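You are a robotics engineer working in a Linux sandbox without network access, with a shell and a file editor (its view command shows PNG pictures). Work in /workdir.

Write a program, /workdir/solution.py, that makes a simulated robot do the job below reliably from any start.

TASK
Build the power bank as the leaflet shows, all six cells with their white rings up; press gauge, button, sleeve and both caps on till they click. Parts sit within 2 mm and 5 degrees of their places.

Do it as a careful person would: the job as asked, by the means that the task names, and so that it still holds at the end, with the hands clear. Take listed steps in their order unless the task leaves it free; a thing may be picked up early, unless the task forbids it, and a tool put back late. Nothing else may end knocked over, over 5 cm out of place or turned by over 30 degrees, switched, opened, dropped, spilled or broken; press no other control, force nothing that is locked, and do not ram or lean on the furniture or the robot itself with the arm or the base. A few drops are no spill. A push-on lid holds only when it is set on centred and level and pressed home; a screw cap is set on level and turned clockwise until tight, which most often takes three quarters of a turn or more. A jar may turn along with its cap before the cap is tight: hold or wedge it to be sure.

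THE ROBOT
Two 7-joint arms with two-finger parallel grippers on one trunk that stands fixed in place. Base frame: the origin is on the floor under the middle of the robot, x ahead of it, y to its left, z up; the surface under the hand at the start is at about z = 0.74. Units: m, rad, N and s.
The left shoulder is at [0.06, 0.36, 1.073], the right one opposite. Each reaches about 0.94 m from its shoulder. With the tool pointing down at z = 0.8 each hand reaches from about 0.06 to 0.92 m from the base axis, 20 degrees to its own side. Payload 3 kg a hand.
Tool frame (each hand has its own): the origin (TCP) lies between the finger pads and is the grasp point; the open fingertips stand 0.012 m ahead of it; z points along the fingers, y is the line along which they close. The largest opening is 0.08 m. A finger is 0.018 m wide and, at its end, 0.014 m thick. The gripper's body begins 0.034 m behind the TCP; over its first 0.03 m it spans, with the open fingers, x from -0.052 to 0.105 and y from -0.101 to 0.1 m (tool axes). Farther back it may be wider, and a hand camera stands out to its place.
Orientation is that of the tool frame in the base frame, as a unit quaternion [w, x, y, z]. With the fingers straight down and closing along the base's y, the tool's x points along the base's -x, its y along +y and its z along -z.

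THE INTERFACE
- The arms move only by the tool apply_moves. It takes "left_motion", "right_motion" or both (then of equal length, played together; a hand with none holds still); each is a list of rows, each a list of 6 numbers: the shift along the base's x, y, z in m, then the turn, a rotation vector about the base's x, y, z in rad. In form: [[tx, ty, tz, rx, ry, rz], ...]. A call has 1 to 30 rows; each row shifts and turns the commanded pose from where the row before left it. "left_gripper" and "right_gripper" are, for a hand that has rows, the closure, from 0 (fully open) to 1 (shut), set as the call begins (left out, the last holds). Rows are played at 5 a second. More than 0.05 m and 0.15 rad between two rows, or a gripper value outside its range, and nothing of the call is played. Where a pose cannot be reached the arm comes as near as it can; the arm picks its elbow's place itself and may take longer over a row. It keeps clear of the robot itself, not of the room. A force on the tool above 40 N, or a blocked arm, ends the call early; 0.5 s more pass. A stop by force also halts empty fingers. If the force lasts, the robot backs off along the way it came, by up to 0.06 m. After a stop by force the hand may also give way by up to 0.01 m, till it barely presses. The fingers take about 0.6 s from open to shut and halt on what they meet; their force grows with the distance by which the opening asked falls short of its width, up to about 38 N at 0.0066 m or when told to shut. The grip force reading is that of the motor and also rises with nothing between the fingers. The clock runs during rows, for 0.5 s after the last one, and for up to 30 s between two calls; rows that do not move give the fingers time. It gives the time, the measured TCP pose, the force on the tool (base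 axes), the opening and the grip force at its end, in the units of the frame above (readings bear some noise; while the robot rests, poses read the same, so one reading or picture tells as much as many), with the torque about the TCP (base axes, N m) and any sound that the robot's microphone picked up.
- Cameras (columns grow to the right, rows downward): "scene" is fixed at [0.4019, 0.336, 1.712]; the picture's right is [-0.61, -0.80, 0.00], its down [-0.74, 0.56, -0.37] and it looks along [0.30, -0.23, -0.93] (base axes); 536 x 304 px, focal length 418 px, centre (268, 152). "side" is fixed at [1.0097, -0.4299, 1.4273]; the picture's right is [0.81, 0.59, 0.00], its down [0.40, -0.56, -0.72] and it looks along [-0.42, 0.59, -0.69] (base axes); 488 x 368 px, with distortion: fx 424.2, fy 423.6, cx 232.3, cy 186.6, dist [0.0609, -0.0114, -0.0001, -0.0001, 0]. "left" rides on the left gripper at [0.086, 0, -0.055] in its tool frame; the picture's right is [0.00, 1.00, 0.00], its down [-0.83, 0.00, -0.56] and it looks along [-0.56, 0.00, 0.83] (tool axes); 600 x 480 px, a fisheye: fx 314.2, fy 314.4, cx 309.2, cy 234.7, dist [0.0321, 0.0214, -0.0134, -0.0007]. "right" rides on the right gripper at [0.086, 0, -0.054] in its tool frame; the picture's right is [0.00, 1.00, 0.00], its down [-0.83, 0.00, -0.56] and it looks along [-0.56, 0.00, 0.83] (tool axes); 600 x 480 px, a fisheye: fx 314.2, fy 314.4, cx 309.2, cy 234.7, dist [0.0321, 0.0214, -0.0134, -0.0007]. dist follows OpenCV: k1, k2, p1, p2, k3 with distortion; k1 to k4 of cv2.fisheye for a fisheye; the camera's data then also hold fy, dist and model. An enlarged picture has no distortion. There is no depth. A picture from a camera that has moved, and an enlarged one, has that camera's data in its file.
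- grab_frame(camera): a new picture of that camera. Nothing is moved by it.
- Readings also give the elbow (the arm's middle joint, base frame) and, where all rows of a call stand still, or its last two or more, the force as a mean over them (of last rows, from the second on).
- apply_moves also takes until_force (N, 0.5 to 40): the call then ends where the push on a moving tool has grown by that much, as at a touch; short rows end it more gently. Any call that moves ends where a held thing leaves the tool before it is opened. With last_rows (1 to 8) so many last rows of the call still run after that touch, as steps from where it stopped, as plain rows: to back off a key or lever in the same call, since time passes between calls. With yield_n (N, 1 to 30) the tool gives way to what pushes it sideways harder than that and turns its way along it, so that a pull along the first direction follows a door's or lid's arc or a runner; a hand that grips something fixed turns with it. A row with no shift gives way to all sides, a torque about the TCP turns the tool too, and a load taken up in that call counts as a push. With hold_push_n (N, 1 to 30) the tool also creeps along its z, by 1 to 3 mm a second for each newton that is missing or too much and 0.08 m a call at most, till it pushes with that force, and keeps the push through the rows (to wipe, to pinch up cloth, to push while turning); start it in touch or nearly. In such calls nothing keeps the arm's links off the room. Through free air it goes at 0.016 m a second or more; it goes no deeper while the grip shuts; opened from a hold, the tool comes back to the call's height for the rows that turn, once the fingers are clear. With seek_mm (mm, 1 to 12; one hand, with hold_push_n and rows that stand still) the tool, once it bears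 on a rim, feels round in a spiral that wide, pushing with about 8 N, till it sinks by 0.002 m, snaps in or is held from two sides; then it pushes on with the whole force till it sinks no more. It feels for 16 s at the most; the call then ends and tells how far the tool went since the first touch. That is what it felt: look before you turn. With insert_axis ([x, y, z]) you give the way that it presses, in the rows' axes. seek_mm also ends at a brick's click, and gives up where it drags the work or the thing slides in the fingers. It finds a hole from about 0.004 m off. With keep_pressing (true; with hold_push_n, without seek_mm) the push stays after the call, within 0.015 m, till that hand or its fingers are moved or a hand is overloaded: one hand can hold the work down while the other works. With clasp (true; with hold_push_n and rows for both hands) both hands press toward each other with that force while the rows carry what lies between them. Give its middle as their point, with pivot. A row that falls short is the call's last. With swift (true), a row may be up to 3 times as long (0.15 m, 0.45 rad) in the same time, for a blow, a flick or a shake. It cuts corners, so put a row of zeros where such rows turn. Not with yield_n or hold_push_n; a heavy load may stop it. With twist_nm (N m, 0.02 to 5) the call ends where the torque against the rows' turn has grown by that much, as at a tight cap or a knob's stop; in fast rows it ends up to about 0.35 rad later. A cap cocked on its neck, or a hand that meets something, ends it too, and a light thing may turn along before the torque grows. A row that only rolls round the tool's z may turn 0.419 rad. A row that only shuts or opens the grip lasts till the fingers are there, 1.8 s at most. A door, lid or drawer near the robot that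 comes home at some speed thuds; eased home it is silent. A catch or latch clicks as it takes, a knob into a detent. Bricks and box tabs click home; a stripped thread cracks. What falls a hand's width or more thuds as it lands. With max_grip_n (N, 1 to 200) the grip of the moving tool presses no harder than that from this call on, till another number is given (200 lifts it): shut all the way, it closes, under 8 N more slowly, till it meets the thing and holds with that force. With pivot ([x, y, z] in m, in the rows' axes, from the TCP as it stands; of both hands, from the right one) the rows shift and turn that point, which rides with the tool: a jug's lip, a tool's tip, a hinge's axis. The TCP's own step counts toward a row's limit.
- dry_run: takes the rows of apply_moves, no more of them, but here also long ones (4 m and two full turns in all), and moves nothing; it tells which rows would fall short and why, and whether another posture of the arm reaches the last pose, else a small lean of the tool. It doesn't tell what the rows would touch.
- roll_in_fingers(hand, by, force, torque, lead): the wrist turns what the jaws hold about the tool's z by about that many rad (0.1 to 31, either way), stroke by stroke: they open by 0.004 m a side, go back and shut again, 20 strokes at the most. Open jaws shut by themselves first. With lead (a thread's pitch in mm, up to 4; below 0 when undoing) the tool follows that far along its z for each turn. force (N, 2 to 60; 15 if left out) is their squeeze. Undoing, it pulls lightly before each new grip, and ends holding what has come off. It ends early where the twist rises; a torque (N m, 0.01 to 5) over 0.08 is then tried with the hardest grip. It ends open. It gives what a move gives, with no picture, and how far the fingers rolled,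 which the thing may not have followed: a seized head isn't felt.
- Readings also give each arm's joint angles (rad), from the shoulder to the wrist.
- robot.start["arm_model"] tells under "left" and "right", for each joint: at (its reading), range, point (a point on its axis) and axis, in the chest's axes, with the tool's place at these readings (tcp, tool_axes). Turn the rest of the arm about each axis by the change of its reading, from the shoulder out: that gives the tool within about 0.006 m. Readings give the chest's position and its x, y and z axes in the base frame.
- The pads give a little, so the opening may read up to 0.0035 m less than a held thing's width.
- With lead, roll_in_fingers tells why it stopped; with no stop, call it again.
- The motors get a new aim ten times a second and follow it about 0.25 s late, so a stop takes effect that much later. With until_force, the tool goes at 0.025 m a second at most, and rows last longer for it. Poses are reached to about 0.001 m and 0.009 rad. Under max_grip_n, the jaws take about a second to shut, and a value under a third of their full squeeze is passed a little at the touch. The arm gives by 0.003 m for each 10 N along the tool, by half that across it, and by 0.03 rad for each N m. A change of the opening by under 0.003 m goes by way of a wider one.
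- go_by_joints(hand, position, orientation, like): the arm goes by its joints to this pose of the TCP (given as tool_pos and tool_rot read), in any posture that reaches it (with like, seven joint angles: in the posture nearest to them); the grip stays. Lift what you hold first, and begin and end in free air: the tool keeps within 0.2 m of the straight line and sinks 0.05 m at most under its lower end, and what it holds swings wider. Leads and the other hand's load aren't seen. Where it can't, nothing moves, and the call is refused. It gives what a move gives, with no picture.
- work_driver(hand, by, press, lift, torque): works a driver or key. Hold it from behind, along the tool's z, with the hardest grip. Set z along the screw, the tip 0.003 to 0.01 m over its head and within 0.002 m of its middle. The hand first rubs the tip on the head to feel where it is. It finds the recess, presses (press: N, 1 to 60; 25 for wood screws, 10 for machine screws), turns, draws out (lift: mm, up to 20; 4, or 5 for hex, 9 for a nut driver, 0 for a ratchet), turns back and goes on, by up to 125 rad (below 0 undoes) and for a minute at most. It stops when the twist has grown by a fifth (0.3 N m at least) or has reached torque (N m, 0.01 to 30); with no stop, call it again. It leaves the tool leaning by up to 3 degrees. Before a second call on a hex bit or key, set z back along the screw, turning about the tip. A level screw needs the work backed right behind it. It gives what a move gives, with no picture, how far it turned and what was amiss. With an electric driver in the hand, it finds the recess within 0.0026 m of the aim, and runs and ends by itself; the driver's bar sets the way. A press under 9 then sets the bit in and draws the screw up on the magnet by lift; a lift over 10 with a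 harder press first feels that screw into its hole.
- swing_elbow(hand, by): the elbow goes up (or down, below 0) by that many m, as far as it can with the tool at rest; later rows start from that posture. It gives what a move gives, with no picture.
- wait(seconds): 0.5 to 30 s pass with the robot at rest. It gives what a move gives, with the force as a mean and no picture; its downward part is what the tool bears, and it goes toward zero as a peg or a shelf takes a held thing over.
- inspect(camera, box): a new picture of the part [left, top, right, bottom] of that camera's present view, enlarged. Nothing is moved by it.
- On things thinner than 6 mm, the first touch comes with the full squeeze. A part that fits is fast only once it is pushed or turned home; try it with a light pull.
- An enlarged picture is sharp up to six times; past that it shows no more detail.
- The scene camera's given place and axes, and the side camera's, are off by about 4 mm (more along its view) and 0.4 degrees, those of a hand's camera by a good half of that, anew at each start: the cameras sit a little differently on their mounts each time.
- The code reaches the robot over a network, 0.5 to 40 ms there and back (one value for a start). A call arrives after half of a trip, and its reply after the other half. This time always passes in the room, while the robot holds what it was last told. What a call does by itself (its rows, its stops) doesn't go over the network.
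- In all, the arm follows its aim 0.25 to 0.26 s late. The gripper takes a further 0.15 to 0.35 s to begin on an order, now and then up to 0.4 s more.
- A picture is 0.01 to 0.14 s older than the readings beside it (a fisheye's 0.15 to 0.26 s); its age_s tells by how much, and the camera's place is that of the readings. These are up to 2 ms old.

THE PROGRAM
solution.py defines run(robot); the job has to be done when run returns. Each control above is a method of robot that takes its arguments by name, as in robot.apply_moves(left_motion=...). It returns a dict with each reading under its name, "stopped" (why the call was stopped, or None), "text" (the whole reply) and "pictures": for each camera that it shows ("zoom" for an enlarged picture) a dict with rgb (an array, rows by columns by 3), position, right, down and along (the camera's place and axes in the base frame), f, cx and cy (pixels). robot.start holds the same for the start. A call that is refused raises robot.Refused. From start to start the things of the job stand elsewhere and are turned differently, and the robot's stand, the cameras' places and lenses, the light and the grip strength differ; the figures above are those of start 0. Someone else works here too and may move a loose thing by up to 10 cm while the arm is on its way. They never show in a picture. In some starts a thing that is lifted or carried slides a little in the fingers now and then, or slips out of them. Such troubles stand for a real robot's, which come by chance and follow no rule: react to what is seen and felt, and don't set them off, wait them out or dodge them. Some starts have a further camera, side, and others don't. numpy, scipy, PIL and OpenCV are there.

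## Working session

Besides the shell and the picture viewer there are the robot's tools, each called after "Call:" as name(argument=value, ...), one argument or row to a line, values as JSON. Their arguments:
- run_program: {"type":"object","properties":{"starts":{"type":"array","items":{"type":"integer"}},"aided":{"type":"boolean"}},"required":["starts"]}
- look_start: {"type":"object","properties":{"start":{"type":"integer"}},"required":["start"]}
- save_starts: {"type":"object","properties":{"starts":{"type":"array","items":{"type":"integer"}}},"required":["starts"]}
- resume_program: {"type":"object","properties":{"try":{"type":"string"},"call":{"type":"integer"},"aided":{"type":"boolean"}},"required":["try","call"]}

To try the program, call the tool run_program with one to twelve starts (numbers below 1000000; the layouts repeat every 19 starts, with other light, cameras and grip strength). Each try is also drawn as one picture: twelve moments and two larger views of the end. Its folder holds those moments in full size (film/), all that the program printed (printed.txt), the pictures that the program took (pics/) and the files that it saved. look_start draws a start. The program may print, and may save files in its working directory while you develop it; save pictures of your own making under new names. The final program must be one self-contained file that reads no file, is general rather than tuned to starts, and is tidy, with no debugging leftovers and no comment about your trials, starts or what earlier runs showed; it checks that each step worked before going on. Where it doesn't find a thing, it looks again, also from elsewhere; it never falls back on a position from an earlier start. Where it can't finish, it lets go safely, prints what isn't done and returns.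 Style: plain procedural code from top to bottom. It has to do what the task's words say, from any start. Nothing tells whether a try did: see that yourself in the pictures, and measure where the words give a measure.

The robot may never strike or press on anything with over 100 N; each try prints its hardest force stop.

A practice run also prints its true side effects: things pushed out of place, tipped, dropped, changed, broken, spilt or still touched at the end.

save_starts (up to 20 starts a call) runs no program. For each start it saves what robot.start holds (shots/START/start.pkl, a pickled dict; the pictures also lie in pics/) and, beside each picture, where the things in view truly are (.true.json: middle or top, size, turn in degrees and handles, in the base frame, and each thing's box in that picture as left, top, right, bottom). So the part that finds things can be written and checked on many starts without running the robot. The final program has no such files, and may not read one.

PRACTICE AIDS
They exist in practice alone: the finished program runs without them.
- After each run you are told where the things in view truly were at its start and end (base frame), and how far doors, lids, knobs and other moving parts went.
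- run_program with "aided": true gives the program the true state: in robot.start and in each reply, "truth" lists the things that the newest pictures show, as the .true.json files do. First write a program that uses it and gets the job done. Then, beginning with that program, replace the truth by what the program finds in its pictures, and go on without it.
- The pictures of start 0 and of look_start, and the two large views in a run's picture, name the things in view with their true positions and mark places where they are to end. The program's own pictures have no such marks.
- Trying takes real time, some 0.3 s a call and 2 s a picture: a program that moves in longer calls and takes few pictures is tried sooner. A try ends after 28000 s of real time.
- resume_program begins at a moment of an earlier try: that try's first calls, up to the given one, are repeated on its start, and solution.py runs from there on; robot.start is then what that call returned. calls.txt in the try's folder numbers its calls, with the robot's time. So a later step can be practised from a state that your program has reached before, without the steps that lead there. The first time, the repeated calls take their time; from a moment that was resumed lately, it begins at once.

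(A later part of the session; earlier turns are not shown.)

```bash
cd /workdir && cat src/p8*.py && cat src/p6*.py
```

```text
# ---------------------------------------------------------------- the job

def new_step(name, base, place, mouth, grips, turns=(0, 180), sunk=1.2, rest=0.0, clear=0.0, leeway=3.5, push=10.0,
             guides=None, clicks=False):
    """A step of the leaflet; lengths in mm.

    The part goes to that place of its base. Mouth, sunk, rest and clear are heights over this seat: where it begins to go
    in, where it is surely in (0 for a part that is dropped in), where the fingers stop pushing it, and where it is clear
    of the stack. It may slide in the fingers by the leeway, and they push it in with that force at the most. The guides
    are the parts by which its seat is found.
    """
    seats = np.array([pose(np.array(place) * MM, yawed(np.radians(yaw))) for yaw in turns])
    return {"name": name, "base": base, "seats": seats, "mouth": mouth * MM, "rest": rest * MM, "clear": max(clear, mouth) * MM,
            "leeway": leeway * MM, "push": push, "grips": [upright_grip(*grip) for grip in grips], "guides": guides or [base],
            "sunk": sunk * MM, "clicks": clicks}


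def edge_grips(width, length, *heights):
    return [(0, 0, tips, yaw, size, 0.5 * number + (yaw == 0))
            for number, tips in enumerate(heights) for yaw, size in ((90, width), (0, length))]


def leaflet_steps():
    """The cells go in in an order, and with the fingers turned and set off, so that these pass the cells already there."""
    cells = [(-10.5, 0, 180, 0), (10.5, 0, 0, 2), (-10.5, 21, 90, 2), (-10.5, -21, -90, 2), (10.5, 21, 45, 5), (10.5, -21, -45, 5)]
    green = new_step("green", "foot", (0, 0, 3), 7, edge_grips(44, 65, -2.0, 0.5), sunk=0)
    return [
        {"name": "foot", "next": green},
        green,
        new_step("grey", "foot", (0, 0, 4.9), 5.1, edge_grips(44, 65, 7)),
        *[new_step("cell", "grey", (x, y, 1.6), 10, [(offset, 0, 49, 0, 18.3)], turns=[outward], leeway=2.5)
          for x, y, outward, offset in cells],
        new_step("red", "grey", (0, 0, 58.6), 8, edge_grips(44, 65, 1.8, 5.8), guides=["cell", "grey"], leeway=5),
        new_step("yellow", "red", (0, 0, 9.6), 5.6, edge_grips(43, 64, -1.9, 0.4), sunk=3.2, rest=1.9),
        new_step("blue", "red", (0, 0, 10.7), 4.5, [(0, 23, 5.5, 90, 15.4), (0, 23, 5.5, 0, 8, 1), (0, 0, 0.4, 90, 43, 2)],
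                 guides=["red", "yellow"]),
        new_step("gauge", "blue", (0, 0, 1.6), 2, [(0, 0, 4.5, 90, 26), (0, 0, 5.8, 90, 26, 0.7)], clicks=True),
        new_step("button", "blue", (*SWITCH_PLACE, 4.8), 2.7, [(0, 0, 3.2, 0, 10), (0, 0, 5.8, 0, 10, 0.7)],
                 turns=(90, 270), clicks=True),
        new_step("sleeve", "foot", (0, 0, 4), 6, edge_grips(52.3, 73.3, 66), clear=87, leeway=8, clicks=True),
        new_step("top cap", "sleeve", (0, 0, 76), 10.5, edge_grips(52.2, 73.2, 4), sunk=3.5, rest=4.5, clicks=True),
        new_step("dust cap", "blue", (*PORT_PLACE, 7.4), 5.3, [(0, 0, 10.5, 90, 12), (0, 0, 10.5, 0, 4, 1)],
                 sunk=1.9, rest=0.5, push=7, guides=["blue", "top cap"], clicks=True),
    ]


def is_in_reach(plan):
    """Asks the arm whether it can follow a plan, and notes the pose that it can't take."""
    hand, goals = plan["hand"], []
    for frame in (grip_frame(plan), plan["goal"] @ plan["grip"]["tool"]):
        goals += [shifted(frame, 0.07 * UP), frame, shifted(frame, 0.07 * UP)]
        if not reaches(hand, goals):
            STATE["failures"].append((hand, frame, 5.0))
            return False
    return True


def do_step(step):
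    """Moves things till the step's part is in its place."""
    for _ in range(24):
        targets = [thing for thing in loose_things() if thing["name"] == step["name"]]
        plan = next_transfer(step, targets) if targets else None
        if not plan:
            unexamined = [thing for thing in targets if "views" not in thing]
            if not unexamined:
                STATE["unsure"] = True
                raise Trouble(f"there is no way to take the {step['name']}" if targets else f"the {step['name']} was not found")
            examine_anyhow(unexamined[0])
            continue
        hand, thing = plan["hand"], plan["thing"]
        use(hand)
        if not is_in_reach(plan):
            continue
        STATE["trying"] = [(hand, grip_frame(plan), 0.7)]
        if not any(view["hand"] == hand for view in thing.get("views", [])):
            go_over(hand, thing, grip_frame(plan), opening_for(plan["grip"]["width"], plan["margin"]))
            examine(hand, thing)
            continue
        take(plan)
        if "seat" in plan:
            insert(step, plan)
            return
        set_down(plan["goal"], plan["put_margin"])
        if thing["name"] == step["name"] == "foot" and tilt_of(thing["pose"]) < 0.1:
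            go_over(hand, thing, tool(hand))
            examine(hand, thing)
            if not thing["flat"] or tilt_of(thing["pose"]) > 0.1:
                STATE["mistakes"].append(("place", plan["goal"][:3, 3]))
                raise Trouble("the foot doesn't lie flat")
            thing["step"] = step
            STATE["stack"].append(thing)
            return
    raise Trouble(f"the {step['name']} doesn't come nearer to its place")


def free_hand():
    """Sets down what is held on a free place: flat, or else with the tool leaning as it did when it took it."""
    held = STATE["held"]
    hand, thing, maps = held["hand"], held["thing"], obstacles(things_at_rest())
    move(hand, [[shifted(tool(hand), 0.015 * UP)]], 5 * MM)
    maps[TIGHT] = np.where(maps[TIGHT] < TABLE_Z + 6 * MM, maps[TIGHT] - 3 * MM, maps[TIGHT])
    axis = np.argmax(np.abs(thing["pose"][2, :3]))
    for upward in (np.eye(3)[axis] * np.sign(thing["pose"][2, axis]), held["up"] @ held["grip"][:3, :3]):
        pick = {"hand": hand, "grip": {"tool": inverse(held["grip"]), "width": held["width"]}, "cost": 0.0}
        for plan in transfers([pick], *free_places(thing, upward, STATE["things"], []), maps):
            if reaches(hand, [plan["goal"] @ pick["grip"]["tool"]]):
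                return set_down(plan["goal"], plan["put_margin"])
    raise Trouble(f"there is no free place for the {thing['name']}")


def clear_hands():
    """Leaves both hands empty and away from the table."""
    for attempt in range(4):
        try:
            if STATE["held"] and attempt < 3:
                free_hand()
            elif STATE["held"]:
                STATE["unsure"], hand = True, STATE["held"]["hand"]
                lower(hand, tool(hand)[2, 3] - TABLE_Z, 3, 4 * MM)
                let_go(hand, TIGHT)
            for hand in (STATE["hand"], other(STATE["hand"])):
                go_home(hand)
            return
        except (Trouble, STATE["robot"].Refused) as trouble:
            print(f"While clearing the hands: {trouble}.")


def steps_left(steps):
    return without(steps, *[thing["step"] for thing in STATE["stack"]])


def build(steps):
    """Does the steps in their order, each again after a setback, till they are done or one has failed too often."""
    setbacks = {id(step): 0 for step in steps}
    while steps_left(steps) and max(setbacks.values()) < 7:
        step = steps_left(steps)[0]
        try:
            if STATE["unsure"] or setbacks[id(step)] > 1:
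                survey()
                step = steps_left(steps)[0]
            do_step(step)
            print(f"The {step['name']} is in place.")
        except (Trouble, STATE["robot"].Refused) as trouble:
            print(f"Trouble with the {step['name']}: {trouble}.")
            setbacks[id(step)] += 1
            STATE["failures"] += STATE.pop("trying", [])
            clear_hands()


def run(robot):
    begin(robot)
    for hand in HANDS:
        calibrate(hand)
    steps = leaflet_steps()
    build(steps)
    clear_hands()
    left = ", ".join(step["name"] for step in steps_left(steps))
    print(f"Not done: {left}." if left else "The power bank is built.")
# ---------------------------------------------------------------- planning how to take a thing and where to put it

def sides(width, length, height):
    return [(0, y, height, 90, width) for y in (0, -18, 18)] + [(0, 0, height, 0, length)]


# Where each part can be pinched: the point, the yaw of the fingers (0: closing along its y), and its width there.
PINCHES = {
    "foot": sides(48, 69, 7), "green": sides(44, 65, 1), "grey": sides(44, 65, 6), "red": sides(44, 65, 5),
    "yellow": sides(43, 64, 1), "top cap": sides(52.2, 73.2, 5), "sleeve": sides(52.3, 73.3, 72) + [(0, 0, 40, 90, 52.3)],
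    "cell": [(0, 0, height, 0, 18.3) for height in (10, 32, 55)],
    "blue": [(0, 23, 8, 90, 15.4), (0, 23, 8, 0, 8), (0, 0, 1, 90, 43)],
    "gauge": [(0, 0, 5, 90, 26), (0, 0, 5, 0, 12)],
    "button": [(0, 0, 5, 0, 10)],
    "dust cap": [(0, 0, 13, 90, 12), (0, 0, 13, 0, 4), (0, 0, 8, 90, 19), (0, 0, 8, 0, 12)],
}
# The tilts (degrees) at which a part can be let go: from those up to 45 it falls upright, at the others it lies.
RELEASES = {"cell": (0, 90), "sleeve": (0, 15, 90), "gauge": (0, 15, 30, 90, 118), "button": (0, 15, 28, 90, 118),
            "dust cap": (0, 7, 62, 90, 117)}
HALF_TURN = pose(rotation=yawed(np.pi))
PAD_POINTS = grid(np.arange(-8.25, 9, 1.5), [0], np.arange(-3.75, 12, 1.5)) * MM
TIGHT, ROOMY, PASSING = 3 * MM, 6 * MM, 13 * MM


def is_round(thing):
    return KINDS[thing["name"]][1] == 0


def loose_things():
    return [thing for thing in without(STATE["things"], *STATE["stack"]) if thing["name"] not in SQUARELY]


def upright_grip(x, y, tips, yaw, width, cost=0.0):
    """A grip from above: the tool's pose in the part's frame, with the fingertips at that height."""
    frame = pose(np.array([x, y, tips + 12]) * MM, yawed(np.radians(yaw)) @ DOWN)
    return {"tool": frame, "centre": frame[:3, 3], "width": width * MM, "cost": cost}


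@lru_cache(maxsize=None)
def pinches_of(name):
    """All grips at a part's pinches, leaning or not, that get enough of it between the pads, grouped by their direction."""
    shape, groups = SHAPES[name], []
    points = some(shape["cloud"], 400)
    offsets = grid(np.arange(-8, 9, 2), [0], np.arange(-14, -3, 0.75)) * MM
    for *centre, yaw, width in PINCHES[name]:
        for lean in np.arange(48) * np.pi / 24:
            rotation = yawed(np.radians(yaw)) @ turn([0, lean, 0]) @ DOWN
            places = np.array(centre) * MM + offsets @ rotation.T
            pads = places[:, None] + (PAD_POINTS + [0, (width / 2 - 0.6) * MM, 0]) @ rotation.T
            area = 2.25 * np.sum(stuff(shape, pads) > 0, 1)
            local, boxes = (points - places[:, None]) @ rotation, gripper_boxes((width + 2) * MM)
            fine, fine_deeper = [(area > 8) & (box_distance(boxes, local - [0, 0, deeper]).min(1) > 0.4 * MM)
                                 for deeper in (0, 0.9 * MM)]
            costs = 1.4 - np.sqrt(np.minimum(area / 150, 1)) + 20 * np.abs(offsets[:, 0]) + 0.4 * ~fine_deeper \
                + (width > 62) + norm(np.array(centre[:2])) / 60
            groups.append((np.array(centre) * MM, width * MM, rotation, places[fine], offsets[fine, 0], costs[fine]))
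    return groups


def leaning_grips(thing, upward):
    """Grips that keep the fingers off the table, both as the thing lies and with that direction of it up.

    For each direction these are the best grip, the best that clears a tray's edge, and those set off to either side.
    """
    ups, grips = np.array([thing["pose"][2, :3], upward]), []
    floors = (thing["shape"]["cloud"] @ ups.T).min(0)
    for centre, width, rotation, places, offsets, costs in pinches_of(thing["name"]):
        if (ups @ rotation[:, 2]).max() < -0.17 and len(places):
            tips = grid([-9, 9], np.array([-1, 1]) * (width / MM / 2 + 17), [12]) * MM @ rotation.T
            clearance = ((places[:, None] + tips) @ ups.T - floors).min(1)
            costs = costs - np.minimum(clearance.min(1) / (6 * MM), 0.4)
            choices = [(clearance.min(1) > 0.45 * MM) & (clearance[:, 0] > rise) & side
                       for rise in (0, 5.6 * MM) for side in (True, offsets < -3 * MM, offsets > 3 * MM)]
            grips += [{"tool": pose(places[best], rotation), "centre": centre, "width": width, "cost": costs[best]}
                      for best in {np.argmin(costs + 9 * ~choice) for choice in choices if choice.any()}]
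    return grips


def opening_for(width, margin):
    return min(0.08, width + 2 * margin)


@lru_cache(maxsize=200)
def gripper_points(width, margin):
    """Points on the gripper, open for that width, and on the way that its fingers close; each with the room it needs."""
    boxes, points = gripper_boxes(opening_for(width, margin)), []
    boxes[:3, 0, 1] = width / 2
    for number, (low, high) in enumerate(boxes):
        box = grid(*[np.linspace(a, b, int((b - a) / (5 * MM if number < 2 else 14 * MM)) + 2) for a, b in zip(low, high)])
        box = box[((box == low) | (box == high)).any(1)]
        room = np.full((len(box), 1), 0.35 * MM if number == 0 else 1.2 * margin)
        points += [np.c_[box, room], np.c_[box * [1, -1, 1], room]]
    return np.vstack(points)


def headroom(heights, frames, points):
    """For each tool pose, how far the points stay over the heights, beyond the room that they need."""
    if len(frames) > 400:
        return np.r_[headroom(heights, frames[:400], points), headroom(heights, frames[400:], points)]
    placed = frames[:, :3].astype(np.float32) @ np.r_[points[:, :3].T, np.ones((1, len(points)))].astype(np.float32)
    return (placed[:, 2] - points[:, 3] - heights_at(heights, placed.swapaxes(1, 2))).min(1)


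def wrist_room(hand, frames, maps):
    points = wrist_points(hand, frames)
    return (points[..., 2] - WRIST_RADIUS - heights_at(maps["wrist"], points)).min(1)


def tray_corners():
    return np.vstack([corners(thing) for thing in STATE["things"] if "tray" in thing["name"]])


def obstacles(things):
    """Maps of the heights over which the fingers, with either margin, and the wrist have to stay."""
    heights = ground(things)
    maps = {margin: widened(heights, spread) for margin, spread in ((TIGHT, TIGHT / 2), (ROOMY, ROOMY), (PASSING, PASSING))}
    heights[:ground_cells(tray_corners() - 0.07)[:, 0].min()] = 0
    return maps | dict(wrist=cv2.dilate(heights, np.ones((round(2 * WRIST_RADIUS / GROUND_PITCH) + 1,) * 2)))


def pose_costs(hand, frames, width, maps):
    """How awkward each tool pose is, infinite where it is out of reach or the gripper would hit something.

    Also gives the margin by which the fingers may open there.
    """
    costs = np.maximum(strain(hand, frames), strain(hand, frames + pose([0, 0, 0.07]) - np.eye(4)))
    fine, margins = np.isfinite(costs) & (wrist_room(hand, frames, maps) > 0), np.zeros(len(frames))
    sight = np.c_[np.linspace([25, 0, -3], [86, 0, -70], 8) * MM, np.zeros(8)]
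    for margin, extra in ((TIGHT, sight[:0]), (ROOMY, sight)):
        for points in (gripper_points(width, margin)[::23], np.vstack([gripper_points(width, margin), extra])):
            fine[fine] = headroom(maps[margin], frames[fine], points) > 0
        margins[fine] = margin
    outward = unit((frames[:, :3, 3] - SHOULDER[hand]) * [1, 1, 0])
    costs += 3 * (1 + frames[:, 2, 2]) + (margins < ROOMY) + 0.1 * np.sum(frames[:, :3, 0] * outward, 1)
    for failed_hand, failed, weight in STATE["failures"]:
        alike = (norm(frames[:, :3, 3] - failed[:3, 3]) < 0.02) & (np.sum(frames[:, :3, :3] * failed[:3, :3], (1, 2)) > 2.8)
        costs += weight * alike * (hand == failed_hand)
    return np.where((margins > 0) & (costs < 14), costs, np.inf), margins


def picks(thing, grips, maps, twists=(0,)):
    """The ways to take a thing with one of the grips, the best first.

    The fingers may come down turned against a standing thing: by one of the twists, or by any angle if it is round.
    """
    standing, found = abs(thing["pose"][2, 2]) > 0.95, []
    angles = np.array([0] if not standing else np.arange(24) * np.pi / 12 if is_round(thing) else twists)
    askew, turns = (angles != 0) & (not is_round(thing)), np.array([pose(rotation=yawed(angle)) for angle in angles])
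    for width in {grip["width"] for grip in grips}:
        group = [dict(grip, tool=grip["tool"] @ flip) for grip in grips if grip["width"] == width for flip in (np.eye(4), HALF_TURN)]
        axes = [pose(grip["centre"] * (not is_round(thing))) for grip in group]
        spins = np.array([axis @ turns @ inverse(axis) for axis in axes])
        frames = thing["pose"] @ spins @ np.array([grip["tool"] for grip in group])[:, None]
        for hand in HANDS:
            costs, margins = [each.reshape(len(group), -1) for each in pose_costs(hand, frames.reshape(-1, 4, 4), width, maps)]
            costs[:, askew] += np.where((margins[:, askew] == ROOMY) & (width < 0.06), 1.5, np.inf)
            found += [{"thing": thing, "hand": hand, "grip": grip, "spin": spins[row, best], "margin": margins[row, best],
                       "cost": costs[row, best] + grip["cost"] + 0.2 * (hand != STATE["hand"])}
                      for row, (grip, best) in enumerate(zip(group, costs.argmin(1))) if np.isfinite(costs[row, best])]
    return sorted(found, key=lambda pick: pick["cost"])


def transfers(ways, goals, goal_costs, maps):
    """The ways to take a thing, each completed by those of the goals that it can be brought to, the best first."""
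    plans = []
    for pick in ways:
        if len(plans) < 150 and len(goals):
            costs, margins = pose_costs(pick["hand"], goals @ pick["grip"]["tool"], pick["grip"]["width"], maps)
            costs += goal_costs + pick["cost"]
            plans += [dict(pick, goal=goals[best], put_margin=margins[best], cost=costs[best])
                      for best in np.argsort(costs)[:10] if np.isfinite(costs[best])]
    return sorted(plans, key=lambda plan: plan["cost"])


def member(name):
    return next(thing for thing in STATE["stack"] if thing["name"] == name)


def insertions(step, thing, things, base=None):
    """The ways to take a thing from where it lies straight to its seat."""
    if tilt_of(thing["pose"]) > 0.35 or "seats" not in step:
        return []
    base, others = base or member(step["base"]), without(things, thing)
    goals = base["pose"] @ step["seats"]
    if thing["name"] == "top cap":
        goals = goals[goals[:, :3, 1] @ member("blue")["pose"][:3, 1] > 0]
    plans = transfers(picks(thing, step["grips"], obstacles(others)), goals, 0, obstacles(without(others, *STATE["stack"])))
    return [dict(plan, seat=inverse(base["pose"]) @ plan["goal"]) for plan in plans]


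def distances_from(mask):
    return cv2.distanceTransform((~mask).astype(np.uint8), cv2.DIST_L2, 5) * GROUND_PITCH


def free_places(thing, upward, things, keep_from):
    """Poses, with that direction of the thing up, on free and flat places that both arms reach well; and their costs."""
    heights, lying = ground(without(things, thing)), resting(thing["name"], turn(swing(upward, UP)), 0)
    outline, highs = np.vstack([cloud(lying)[::3], corners(lying)]) * [1, 1, 0], widened(heights, 4.5 * MM)
    hull = cv2.convexHull(ground_cells(tray_corners())[:, ::-1].astype(np.int32))
    area = cv2.fillConvexPoly(np.zeros(GROUND_SIZE, np.uint8), hull, 1)
    free = distances_from((widened(heights, GROUND_PITCH) > heights + MM) | (heights > TABLE_Z + 6 * MM) | (area == 0))
    places = (grid(*map(np.arange, GROUND_SIZE)).reshape(*GROUND_SIZE, 2) + 0.5) * GROUND_PITCH + GROUND_LOW
    reach = np.maximum(*[norm(places - SHOULDER[hand][:2]) for hand in HANDS])
    costs = 12 * np.maximum(reach - 0.72, 0) + 15 * np.maximum(norm(outline).max() + 0.03 - free, 0) \
        + 10 * np.maximum(0.125 - distances_from(heights > TABLE_Z + 0.035), 0)
    for point, distance in keep_from + [(place, 0.05) for name, place in STATE["mistakes"] if name == "place"]:
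        costs += 60 * np.maximum(distance - norm(places - point[:2]), 0)
    costs[free < np.ptp(outline[:, :2], axis=0).min() / 2] = np.inf
    goals, goal_costs = [], []
    for number in range(24):
        cell = np.unravel_index(costs.argmin(), GROUND_SIZE)
        for yaw in (np.arange(12) + number % 2 / 2) * np.pi / 6 if np.isfinite(costs[cell]) and len(goals) < 100 else []:
            frame = pose([*places[cell], heights[cell]], yawed(yaw))
            if heights_at(highs, out_of(frame, outline)).max() < heights_at(heights, out_of(frame, outline)).min() + MM:
                goals.append(frame @ lying["pose"])
                goal_costs.append(costs[cell])
        costs[norm(places - places[cell]) < 0.03 + len(goals) * 0.4 * MM] = np.inf
    return np.array(goals), np.array(goal_costs)


def releases(thing):
    return RELEASES.get(thing["name"], (0, 15, 30, 45))[:None if tilt_of(thing["pose"]) > 0.15 else 1]


def stagings(thing, things, tilt, keep_from):
    """The ways to set a thing down on a free place with that tilt (degrees), the best first."""
    up, plans, maps = thing["pose"][2, :3], [], obstacles(without(things, thing))
    for way in [unit(up * [1, 1, 0])] if up[2] > -0.94 or not tilt else np.vstack([np.eye(3)[:2], -np.eye(3)[:2]]):
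        upward = np.sin(np.radians(tilt)) * way + np.cos(np.radians(tilt)) * UP
        ways = picks(thing, leaning_grips(thing, upward), maps, (0, -0.3, 0.3))
        plans += transfers(ways, *free_places(thing, upward, things, keep_from), maps) if ways else []
    return sorted(plans, key=lambda plan: plan["cost"])


def settled(thing, frame):
    """The thing as it comes to rest when it is let go in that pose."""
    thing = dict(thing, pose=frame)
    if tilt_of(frame) > 0.8:
        return thing
    return dict(thing, pose=pose([*middle(thing)[:2], cloud(thing)[:, 2].min()], yawed(yaw_of(frame))))


def distinct(plans, weight):
    """The first of these plans for each goal; a turn counts with that weight against a shift."""
    kept = []
    for plan in plans:
        if all(norm(((plan["goal"] - each["goal"]) * [weight, weight, weight, 1]).ravel()) > 0.03 for each in kept):
            kept.append(plan)
    return kept


def step_nearer(step, thing, things, tilts):
    """A transfer to a free place after which the thing can go to its seat, or at least lies nearer to upright."""
    others, now = without(things, thing), np.degrees(tilt_of(thing["pose"]))
    keep_from = room_for_later_parts(things) if "next" in step else []
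    for tilt in tilts:
        plans = distinct(stagings(thing, things, tilt, keep_from), 0.1)[:12]
        for plan in plans:
            later = settled(thing, plan["goal"])
            if tilt > 45:
                leads_on = tilt < now - 20 or step_nearer(step, later, others, [each for each in tilts if each < tilt - 20])
            elif "next" in step:
                leads_on = plan["cost"] < plans[0]["cost"] + 1.5 and any(
                    insertions(step["next"], each, others, later) for each in others if each["name"] == step["next"]["name"])
            else:
                leads_on = insertions(step, later, others)
            if leads_on:
                return plan
        if plans and tilt <= 45 and "next" in step:
            return plans[0]
    return None


def points_over(upper, lower):
    points = cloud(upper)
    over = (stuff(lower["shape"], into(lower["pose"], points[:, None] - np.arange(1, 60)[:, None] * 0.8 * MM * UP)) > 0).any(1)
    return np.sum(over & (points[:, 2] > heights_at(ground([lower]), points) - MM))


def is_covered(thing, things):
    """Whether another loose thing lies on or over this one."""
    return any(points_over(each, thing) > max(12, points_over(thing, each))
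               for each in without(things, thing, *STATE["stack"]) if each["name"] not in SQUARELY
               and norm(middle(each) - middle(thing)) < each["shape"]["radius"] + thing["shape"]["radius"])


def room_for_later_parts(things):
    """Places, each with a distance, from which the power bank has to keep for the hand to get at the later parts."""
    places = [(middle(thing), 0.09) for thing in things if thing["name"] not in (*SQUARELY, "foot", "green", "grey", "cell")]
    return places + [(out_of(thing["pose"], np.array([0, y, 0])), distance) for thing in things if thing["name"] == "yellow"
                     for y, distance in ((-0.075, 0.095), (-0.04, 0.1), (0, 0.115), (0.04, 0.1), (0.075, 0.095))]


def plan_among(step, targets, things):
    """The best next transfer of one of the targets, if these were all the things: to its seat, or else nearer to that."""
    targets = [thing for thing in targets if not is_covered(thing, things)]
    seatings = [plan for thing in targets for plan in insertions(step, thing, things)[:1]]
    for thing in sorted(targets, key=lambda each: -tilt_of(each["pose"])):
        tilts = releases(thing) if not seatings else [0] if tilt_of(thing["pose"]) > 0.35 else []
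        plan = step_nearer(step, thing, things, tilts)
        if plan:
            return plan
    return min(seatings, key=lambda plan: plan["cost"] - 0.5 * ("views" in plan["thing"]), default=None)


def clearing(step, targets):
    """A transfer of a thing that is in the way of the targets or of their seat, to where it no longer is; or None."""
    things, places = STATE["things"], np.array([middle(thing) for thing in targets + STATE["stack"][:1]])
    in_the_way = sorted(without(loose_things(), targets[0]),
                        key=lambda thing: norm(places - middle(thing)).min() - 2 * cloud(thing)[:, 2].max())[:6]
    if not plan_among(step, targets, without(things, *in_the_way)):
        return None
    for thing in in_the_way[::-1]:
        if len(in_the_way) > 1 and plan_among(step, targets, without(things, *without(in_the_way, thing))):
            in_the_way = without(in_the_way, thing)
    for thing in [each for each in in_the_way if not is_covered(each, things)]:
        keep_from = [(place, 0.11 + thing["shape"]["radius"]) for place in places]
        for tilt in releases(thing):
            for plan in distinct(stagings(thing, things, tilt, keep_from), 0.01)[:4]:
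                if plan_among(step, targets, without(things, *in_the_way) + [settled(thing, plan["goal"])]):
                    return plan
    return None


def next_transfer(step, targets):
    """The next transfer for a step: of one of the targets, or else of a thing that is in the way; or None.

    As a last resort, the targets are taken to lie a little higher than they seem to.
    """
    for thing in loose_things():
        if is_round(thing) and abs(thing["pose"][2, 2]) <= 0.95:
            thing["pose"] = thing["pose"] @ pose(rotation=yawed(np.arctan2(thing["pose"][2, 1], thing["pose"][2, 0])))
        if thing["name"] == "sleeve" and thing["pose"][2, 2] < -0.5:
            thing["pose"] = turned_over(thing, (180, 0, 0))
    plan = plan_among(step, targets, STATE["things"]) or clearing(step, targets)
    if plan or not all("views" in thing for thing in targets):
        return plan
    for thing in targets:
        thing["pose"] = shifted(thing["pose"], 1.5 * MM * UP)
    return plan_among(step, targets, STATE["things"])
```

```bash
cd /workdir && cat src/p3*.py && cat src/p1*.py
```

```text
# ---------------------------------------------------------------- the arms

SHOULDER = {"left": np.array([0.06, 0.36, 1.073]), "right": np.array([0.06, -0.36, 1.073])}
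SIDE = {"left": 1.0, "right": -1.0}
HOME = {hand: pose([0.40, SIDE[hand] * 0.45, 1.02], DOWN) for hand in HANDS}
UPPER_ARM, FOREARM, WRIST_OFFSET, WRIST_RADIUS = 0.3266, 0.3928, 0.088, 0.06
EASY_POSTURE = [0.0, -0.57, -0.2, 2.75, -0.15, 0.95, -0.15]
STILL = [0.0] * 6


def other(hand):
    return "right" if hand == "left" else "left"


def reading(hand, name):
    return np.array(STATE["reply"][f"{hand}_{name}"])


def tool(hand):
    w, x, y, z = reading(hand, "tool_rot")
    return pose(reading(hand, "tool_pos"), Rotation.from_quat([x, y, z, w]).as_matrix())


def arm_shape(hand, frames):
    """For tool poses: the place of the flange, that of the wrist, and the direction of the forearm."""
    along = frames[..., :3, 2]
    wrist = flange = frames[..., :3, 3] - 0.207 * along
    for _ in range(5):
        span = wrist - SHOULDER[hand]
        distance, out = norm(span), unit(span)
        cosine = (FOREARM ** 2 + distance ** 2 - UPPER_ARM ** 2) / (2 * FOREARM * distance)
        dip = (np.arccos(np.clip(cosine, -1, 1)) + 0.2116)[..., None]
        forearm = out * np.cos(dip) - unit(UP - out * out[..., 2:]) * np.sin(dip)
        wrist = flange - WRIST_OFFSET * unit(forearm - along * np.sum(forearm * along, -1, keepdims=True))
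    return flange, wrist, forearm


def wrist_roll(hand, frames):
    """For tool poses: how far the last joint is turned from the middle of its range."""
    flange, wrist, _ = arm_shape(hand, frames)
    along, ahead, across = frames[..., :3, 2], -frames[..., :3, 0], flange - wrist
    return wrapped(0.785 - SIDE[hand] * np.arctan2(np.sum(np.cross(across, ahead) * along, -1), np.sum(across * ahead, -1)))


def strain(hand, frames):
    """How hard tool poses are for an arm: under 1 where it is at ease, infinite where they are out of its reach."""
    (_, wrist, forearm), roll = arm_shape(hand, frames), wrist_roll(hand, frames)
    distance, bend = norm(wrist - SHOULDER[hand]), np.sum(forearm * frames[..., :3, 2], -1)
    effort = 1.5 * (np.abs(roll) > 2.62) + (bend > 0.97) + (distance > 0.714) + 15 * np.maximum(distance - 0.66, 0)
    return np.where((distance < 0.719) & (distance > 0.3), effort, np.inf)


def wrist_points(hand, frames):
    """For tool poses: where the middles of the wrist and of the forearm's end may be, whichever way the wrist bends."""
    flange, wrist, forearm = arm_shape(hand, frames)
    along, out = frames[..., :3, 2], unit((flange - SHOULDER[hand]) * [1, 1, 0])
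    across = out - (along - UP) * np.sum(out * along, -1, keepdims=True) / (1 - along[..., 2:])
    return np.stack([flange, wrist, wrist - 0.1 * forearm, flange - WRIST_OFFSET * across], -2)


def tool_angles(hand, frame):
    """The tool's lean from straight down, and its yaw counted the way the last joint has to turn."""
    lean = swing(-UP, frame[:3, 2])
    level = turn(-lean) @ frame[:3, :3] @ DOWN
    out = frame[:3, 3] - SHOULDER[hand]
    yaw, easiest = np.arctan2(level[1, 0], level[0, 0]), np.arctan2(out[1], out[0]) - SIDE[hand] * 0.785
    by_lean = wrapped(yaw - easiest - SIDE[hand] * wrist_roll(hand, frame))
    easiest += by_lean * (abs(by_lean) < 1.4)
    return lean, easiest + wrapped(yaw - easiest)


def between(hand, start, goal, stride=0.04, twist=0.14):
    """Tool poses that lead from one pose to another, the last one included."""
    (lean0, yaw0), (lean1, yaw1) = tool_angles(hand, start), tool_angles(hand, goal)
    shift, spin = goal[:3, 3] - start[:3, 3], yaw1 - yaw0
    if abs(wrapped(spin)) < 0.3:
        spin = wrapped(spin)
    count = int(np.ceil(max(norm(shift) / stride, (abs(spin) + norm(lean1 - lean0)) / twist, 1)))
    return [pose(start[:3, 3] + part * shift, turn(lean0 + part * (lean1 - lean0)) @ yawed(yaw0 + part * spin) @ DOWN)
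            for part in np.arange(1, count + 1) / count]


def rows_through(start, frames):
    rows = []
    for frame in frames:
        rows.append(np.r_[frame[:3, 3] - start[:3, 3], rotvec(frame[:3, :3] @ start[:3, :3].T)])
        start = frame
    return rows


def note(reply):
    """Keeps the readings of a reply, and counts how often joints have snapped together and popped apart."""
    sounds = " ".join(line for line in reply["text"].splitlines() if "heard" in line)
    STATE["snaps"] += sounds.count("snap")
    STATE["pops"] += sounds.count("pop")
    STATE["popped"] |= "pop" in sounds
    if "left_tool_pos" in reply:
        STATE["reply"] = reply
    return reply


def reaches(hand, goals):
    """Whether the arm can go through these poses from where it is."""
    frames = [STATE["aim"][hand]]
    for goal in goals:
        frames += between(hand, frames[-1], goal, 0.2, 0.7)
    rows = [row.tolist() for row in rows_through(frames[0], frames[1:])][:30]
    return "fall short" not in STATE["robot"].dry_run(**{f"{hand}_motion": rows})["text"]


def send(hand, rows, opening=None, **options):
    """Plays rows, and keeps track of the pose that the arm was last told to take and of what it holds."""
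    if opening is not None:
        options[f"{hand}_gripper"] = float(np.clip(1 - opening / 0.08, 0, 1))
    options[f"{hand}_motion"] = [[float(value) for value in row] for row in rows]
    reply = note(STATE["robot"].apply_moves(**options))
    now, aims = tool(hand), [STATE["aim"][hand]]
    for row in np.repeat(np.array(rows) / 10, 10, 0):
        aims.append(pose(aims[-1][:3, 3] + row[:3], turn(row[3:]) @ aims[-1][:3, :3]))
    aim = min(aims[::-1], key=lambda each: norm(each[:3, 3] - now[:3, 3])) if reply["stopped"] else aims[-1]
    shift, twist = now[:3, 3] - aim[:3, 3], rotvec(now[:3, :3] @ aim[:3, :3].T)
    weight = 1.0 if norm(shift) > 2.5 * MM or norm(twist) > 0.03 else 0.25
    if not reply["stopped"] and norm(reading(hand, "contact_force")) > 6:
        weight = 0.0
    STATE["aim"][hand] = pose(aim[:3, 3] + weight * shift, turn(weight * twist) @ aim[:3, :3])
    held = STATE["held"]
    if held and held["hand"] == hand:
        held["thing"]["pose"] = now @ held["grip"]
        if reading(hand, "finger_gap") < max(held["width"] - 6 * MM, held["width"] / 4):
            STATE.update(held=None, unsure=True)
            raise Trouble(f"the {held['thing']['name']} is not between the fingers")
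    return reply["stopped"]


def play(hand, rows, opening=None, **options):
    """Plays any number of rows, up to a stop, and tells what stopped them."""
    for first in range(0, len(rows), 30):
        stopped = send(hand, rows[first:first + 30], opening if first == 0 else None, **options)
        if stopped:
            return stopped
    return None


def is_at(hand, goal, distance=3 * MM, angle=0.03):
    miss = inverse(goal) @ tool(hand)
    return norm(miss[:3, 3]) < distance and norm(rotvec(miss[:3, :3])) < angle


def move(hand, legs, stride=0.04, opening=None, **options):
    """Goes through the legs, each a list of poses, with a pause after each, and checks that the tool got to the end."""
    for _ in range(3):
        rows, frames = [], [STATE["aim"][hand]]
        for leg in legs:
            frames = frames[-1:]
            for goal in leg:
                frames += between(hand, frames[-1], goal, stride)
            rows += rows_through(frames[0], frames[1:]) + [STILL]
        stopped = play(hand, rows + [STILL], opening, **options)
        if stopped:
            STATE["unsure"] = True
            raise Trouble(f"the {hand} arm was stopped: {stopped}")
        if is_at(hand, frames[-1]):
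            return
        if not is_at(hand, frames[-1], 0.03, 0.2):
            break
        legs, opening = [frames[-1:]], None
    raise Trouble(f"the {hand} arm fell short")


def settle(hand, goal, across, height):
    """Brings the tool within these distances of a pose close by, in small steps."""
    for _ in range(14):
        now = tool(hand)
        shift, twist = goal[:3, 3] - now[:3, 3], rotvec(goal[:3, :3] @ now[:3, :3].T)
        if np.abs(shift[:2]).max() < across and abs(shift[2]) < height and abs(twist[2]) < across / 0.04:
            break
        send(hand, [0.6 * np.r_[shift, twist], STILL])


def lower(hand, depth, force, stride=0.8 * MM):
    """Goes down by that much at the most, till the push has grown by that force; tells whether it has."""
    count = int(np.ceil(max(depth, 0.1 * MM) / stride))
    return bool(play(hand, [[0, 0, -max(depth, 0) / count, 0, 0, 0]] * count + [STILL] * 2, until_force=force))


def bear_down(hand, limit, floor=0.0):
    """Pushes down in small steps, giving way sideways, till a snap, that force or that height of the tool."""
    snaps = STATE["snaps"]
    for _ in range(30):
        force = reading(hand, "contact_force")
        if STATE["snaps"] > snaps or force[2] > limit or tool(hand)[2, 3] < floor:
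            return
        send(hand, [[*(0.1 * MM * force[:2]), -0.6 * MM, 0, 0, 0], STILL])


def winding(hand):
    """How far the arm has wound itself round about its upper arm or its forearm."""
    return np.abs(reading(hand, "joint angles")[[0, 2, 4]]).max()


def unwind(hand):
    """Brings an arm to its waiting place in an easy posture."""
    note(STATE["robot"].go_by_joints(hand=hand, position=HOME[hand][:3, 3].tolist(), orientation=[0, 0, 1, 0],
                                     like=EASY_POSTURE))
    STATE["aim"][hand] = tool(hand)


# ---------------------------------------------------------------- the cameras

def camera_frame(picture):
    axes = np.array([picture["right"], picture["down"], picture["along"]]).T
    return pose(picture["position"], Rotation.from_matrix(axes).as_matrix())


def lens_pixels(hand, frame, points):
    """Where points lie in the whole picture of a hand camera with the tool at that pose."""
    lens = STATE["lens"][hand]
    local = into(frame @ STATE["mount"][hand], points)
    radius = np.maximum(norm(local[:, :2]), 1e-9)
    angle = np.arctan2(radius, local[:, 2])
    if lens.get("model") == "fisheye":
        spread = angle * (1 + sum(k * angle ** (2 * i + 2) for i, k in enumerate(lens["dist"])))
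    else:
        spread = np.tan(np.minimum(angle, 1.4))
    return [lens["cx"], lens["cy"]] + lens["f"] * local[:, :2] * (spread / radius)[:, None]


def shoot(hand, points):
    """An enlarged picture of the region of these points."""
    pixels = lens_pixels(hand, tool(hand), points)
    size = STATE["lens"][hand]["rgb"].shape[1::-1]
    low, high = pixels.min(0), pixels.max(0)
    grow = np.maximum(100 - (high - low), 0) / 2
    low, high = np.maximum(low - grow, 0), np.minimum(high + grow, size)
    if (high - low).min() < 30:
        raise Trouble(f"the {hand} camera doesn't see the place")
    box = [int(value) for value in np.r_[low, high]]
    picture = note(STATE["robot"].inspect(camera=hand, box=box))["pictures"]["zoom"]
    return {"rgb": picture["rgb"], "f": picture["f"], "centre": np.array([picture["cx"], picture["cy"]]),
            "hand": hand, "gap": float(reading(hand, "finger_gap")),
            "tool": camera_frame(picture) @ inverse(STATE["given_mount"][hand])}


def look(hand, things, margin=6 * MM):
    return shoot(hand, np.vstack([corners(thing) + margin * unit(corners(thing) - middle(thing)) for thing in things]))


def begin(robot):
    STATE.clear()
    STATE.update(robot=robot, reply=robot.start, aim={}, lens={}, mount={}, given_mount={}, white={}, snaps=0, pops=0,
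                 popped=False, surveys=0, things=[], stack=[], held=None, hand="left", unsure=True, mistakes=[], failures=[], strays=set())
    for hand in HANDS:
        picture = robot.start["pictures"].get(hand) or robot.grab_frame(camera=hand)["pictures"][hand]
        STATE["aim"][hand] = tool(hand)
        STATE["lens"][hand] = picture
        STATE["mount"][hand] = STATE["given_mount"][hand] = inverse(tool(hand)) @ camera_frame(picture)


"""Builds the power bank of the leaflet with the two arms and their hand cameras.

Lengths are in metres, except in the tables of shapes, which are in millimetres.
Poses are 4 x 4 matrices in the base frame. A part's own frame has its origin in the
middle of its underside, x across it, y along it and z up.
"""
from contextlib import suppress
from functools import lru_cache

import cv2
import numpy as np
from scipy.ndimage import maximum_filter1d
from scipy.spatial.transform import Rotation

MM = 0.001
TABLE_Z = 0.74
HANDS = ("left", "right")
UP = np.array([0.0, 0.0, 1.0])
DOWN = np.diag([-1.0, 1.0, -1.0])
RANDOM = np.random.default_rng(1)

STATE = {}


class Trouble(Exception):
    """A step didn't work; the caller may look again and repeat it."""


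# ---------------------------------------------------------------- poses

def turn(vector):
    return Rotation.from_rotvec(vector).as_matrix()


def yawed(angle):
    c, s = np.cos(angle), np.sin(angle)
    return np.array([[c, -s, 0.0], [s, c, 0.0], [0.0, 0.0, 1.0]])


def rotvec(matrix):
    return Rotation.from_matrix(matrix).as_rotvec()


def pose(position=(0, 0, 0), rotation=np.eye(3)):
    result = np.eye(4)
    result[:3, :3] = rotation
    result[:3, 3] = position
    return result


def inverse(frame):
    return pose(-frame[:3, 3] @ frame[:3, :3], frame[:3, :3].T)


def into(frame, points):
    """Points of the base frame, given in that frame."""
    return (points - frame[:3, 3]) @ frame[:3, :3]


def out_of(frame, points):
    """Points of that frame, given in the base frame."""
    return points @ frame[:3, :3].T + frame[:3, 3]


def shifted(frame, offset):
    return pose(frame[:3, 3] + offset, frame[:3, :3])


def norm(vectors):
    return np.sqrt(np.einsum("...i,...i", vectors, vectors))


def unit(vectors):
    return vectors / np.maximum(norm(vectors), 1e-12)[..., None]


def wrapped(angle):
    return (angle + np.pi) % (2 * np.pi) - np.pi


def swing(start, end):
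    """The shortest rotation, as a vector, that takes one direction into another."""
    axis = np.cross(start, end)
    if norm(axis) < 1e-9:
        axis = np.cross(start, [0.6, 0.8, 0.0]) * 1e-9
    return unit(axis) * np.arctan2(norm(axis), start @ end)


def tilt_of(frame):
    return np.arccos(np.clip(frame[2, 2], -1, 1))


def yaw_of(frame):
    level = turn(swing(frame[:3, 2], UP)) @ frame[:3, :3]
    return np.arctan2(level[1, 0], level[0, 0])


def grid(*axes):
    return np.stack(np.meshgrid(*axes, indexing="ij"), -1).reshape(-1, len(axes))
```

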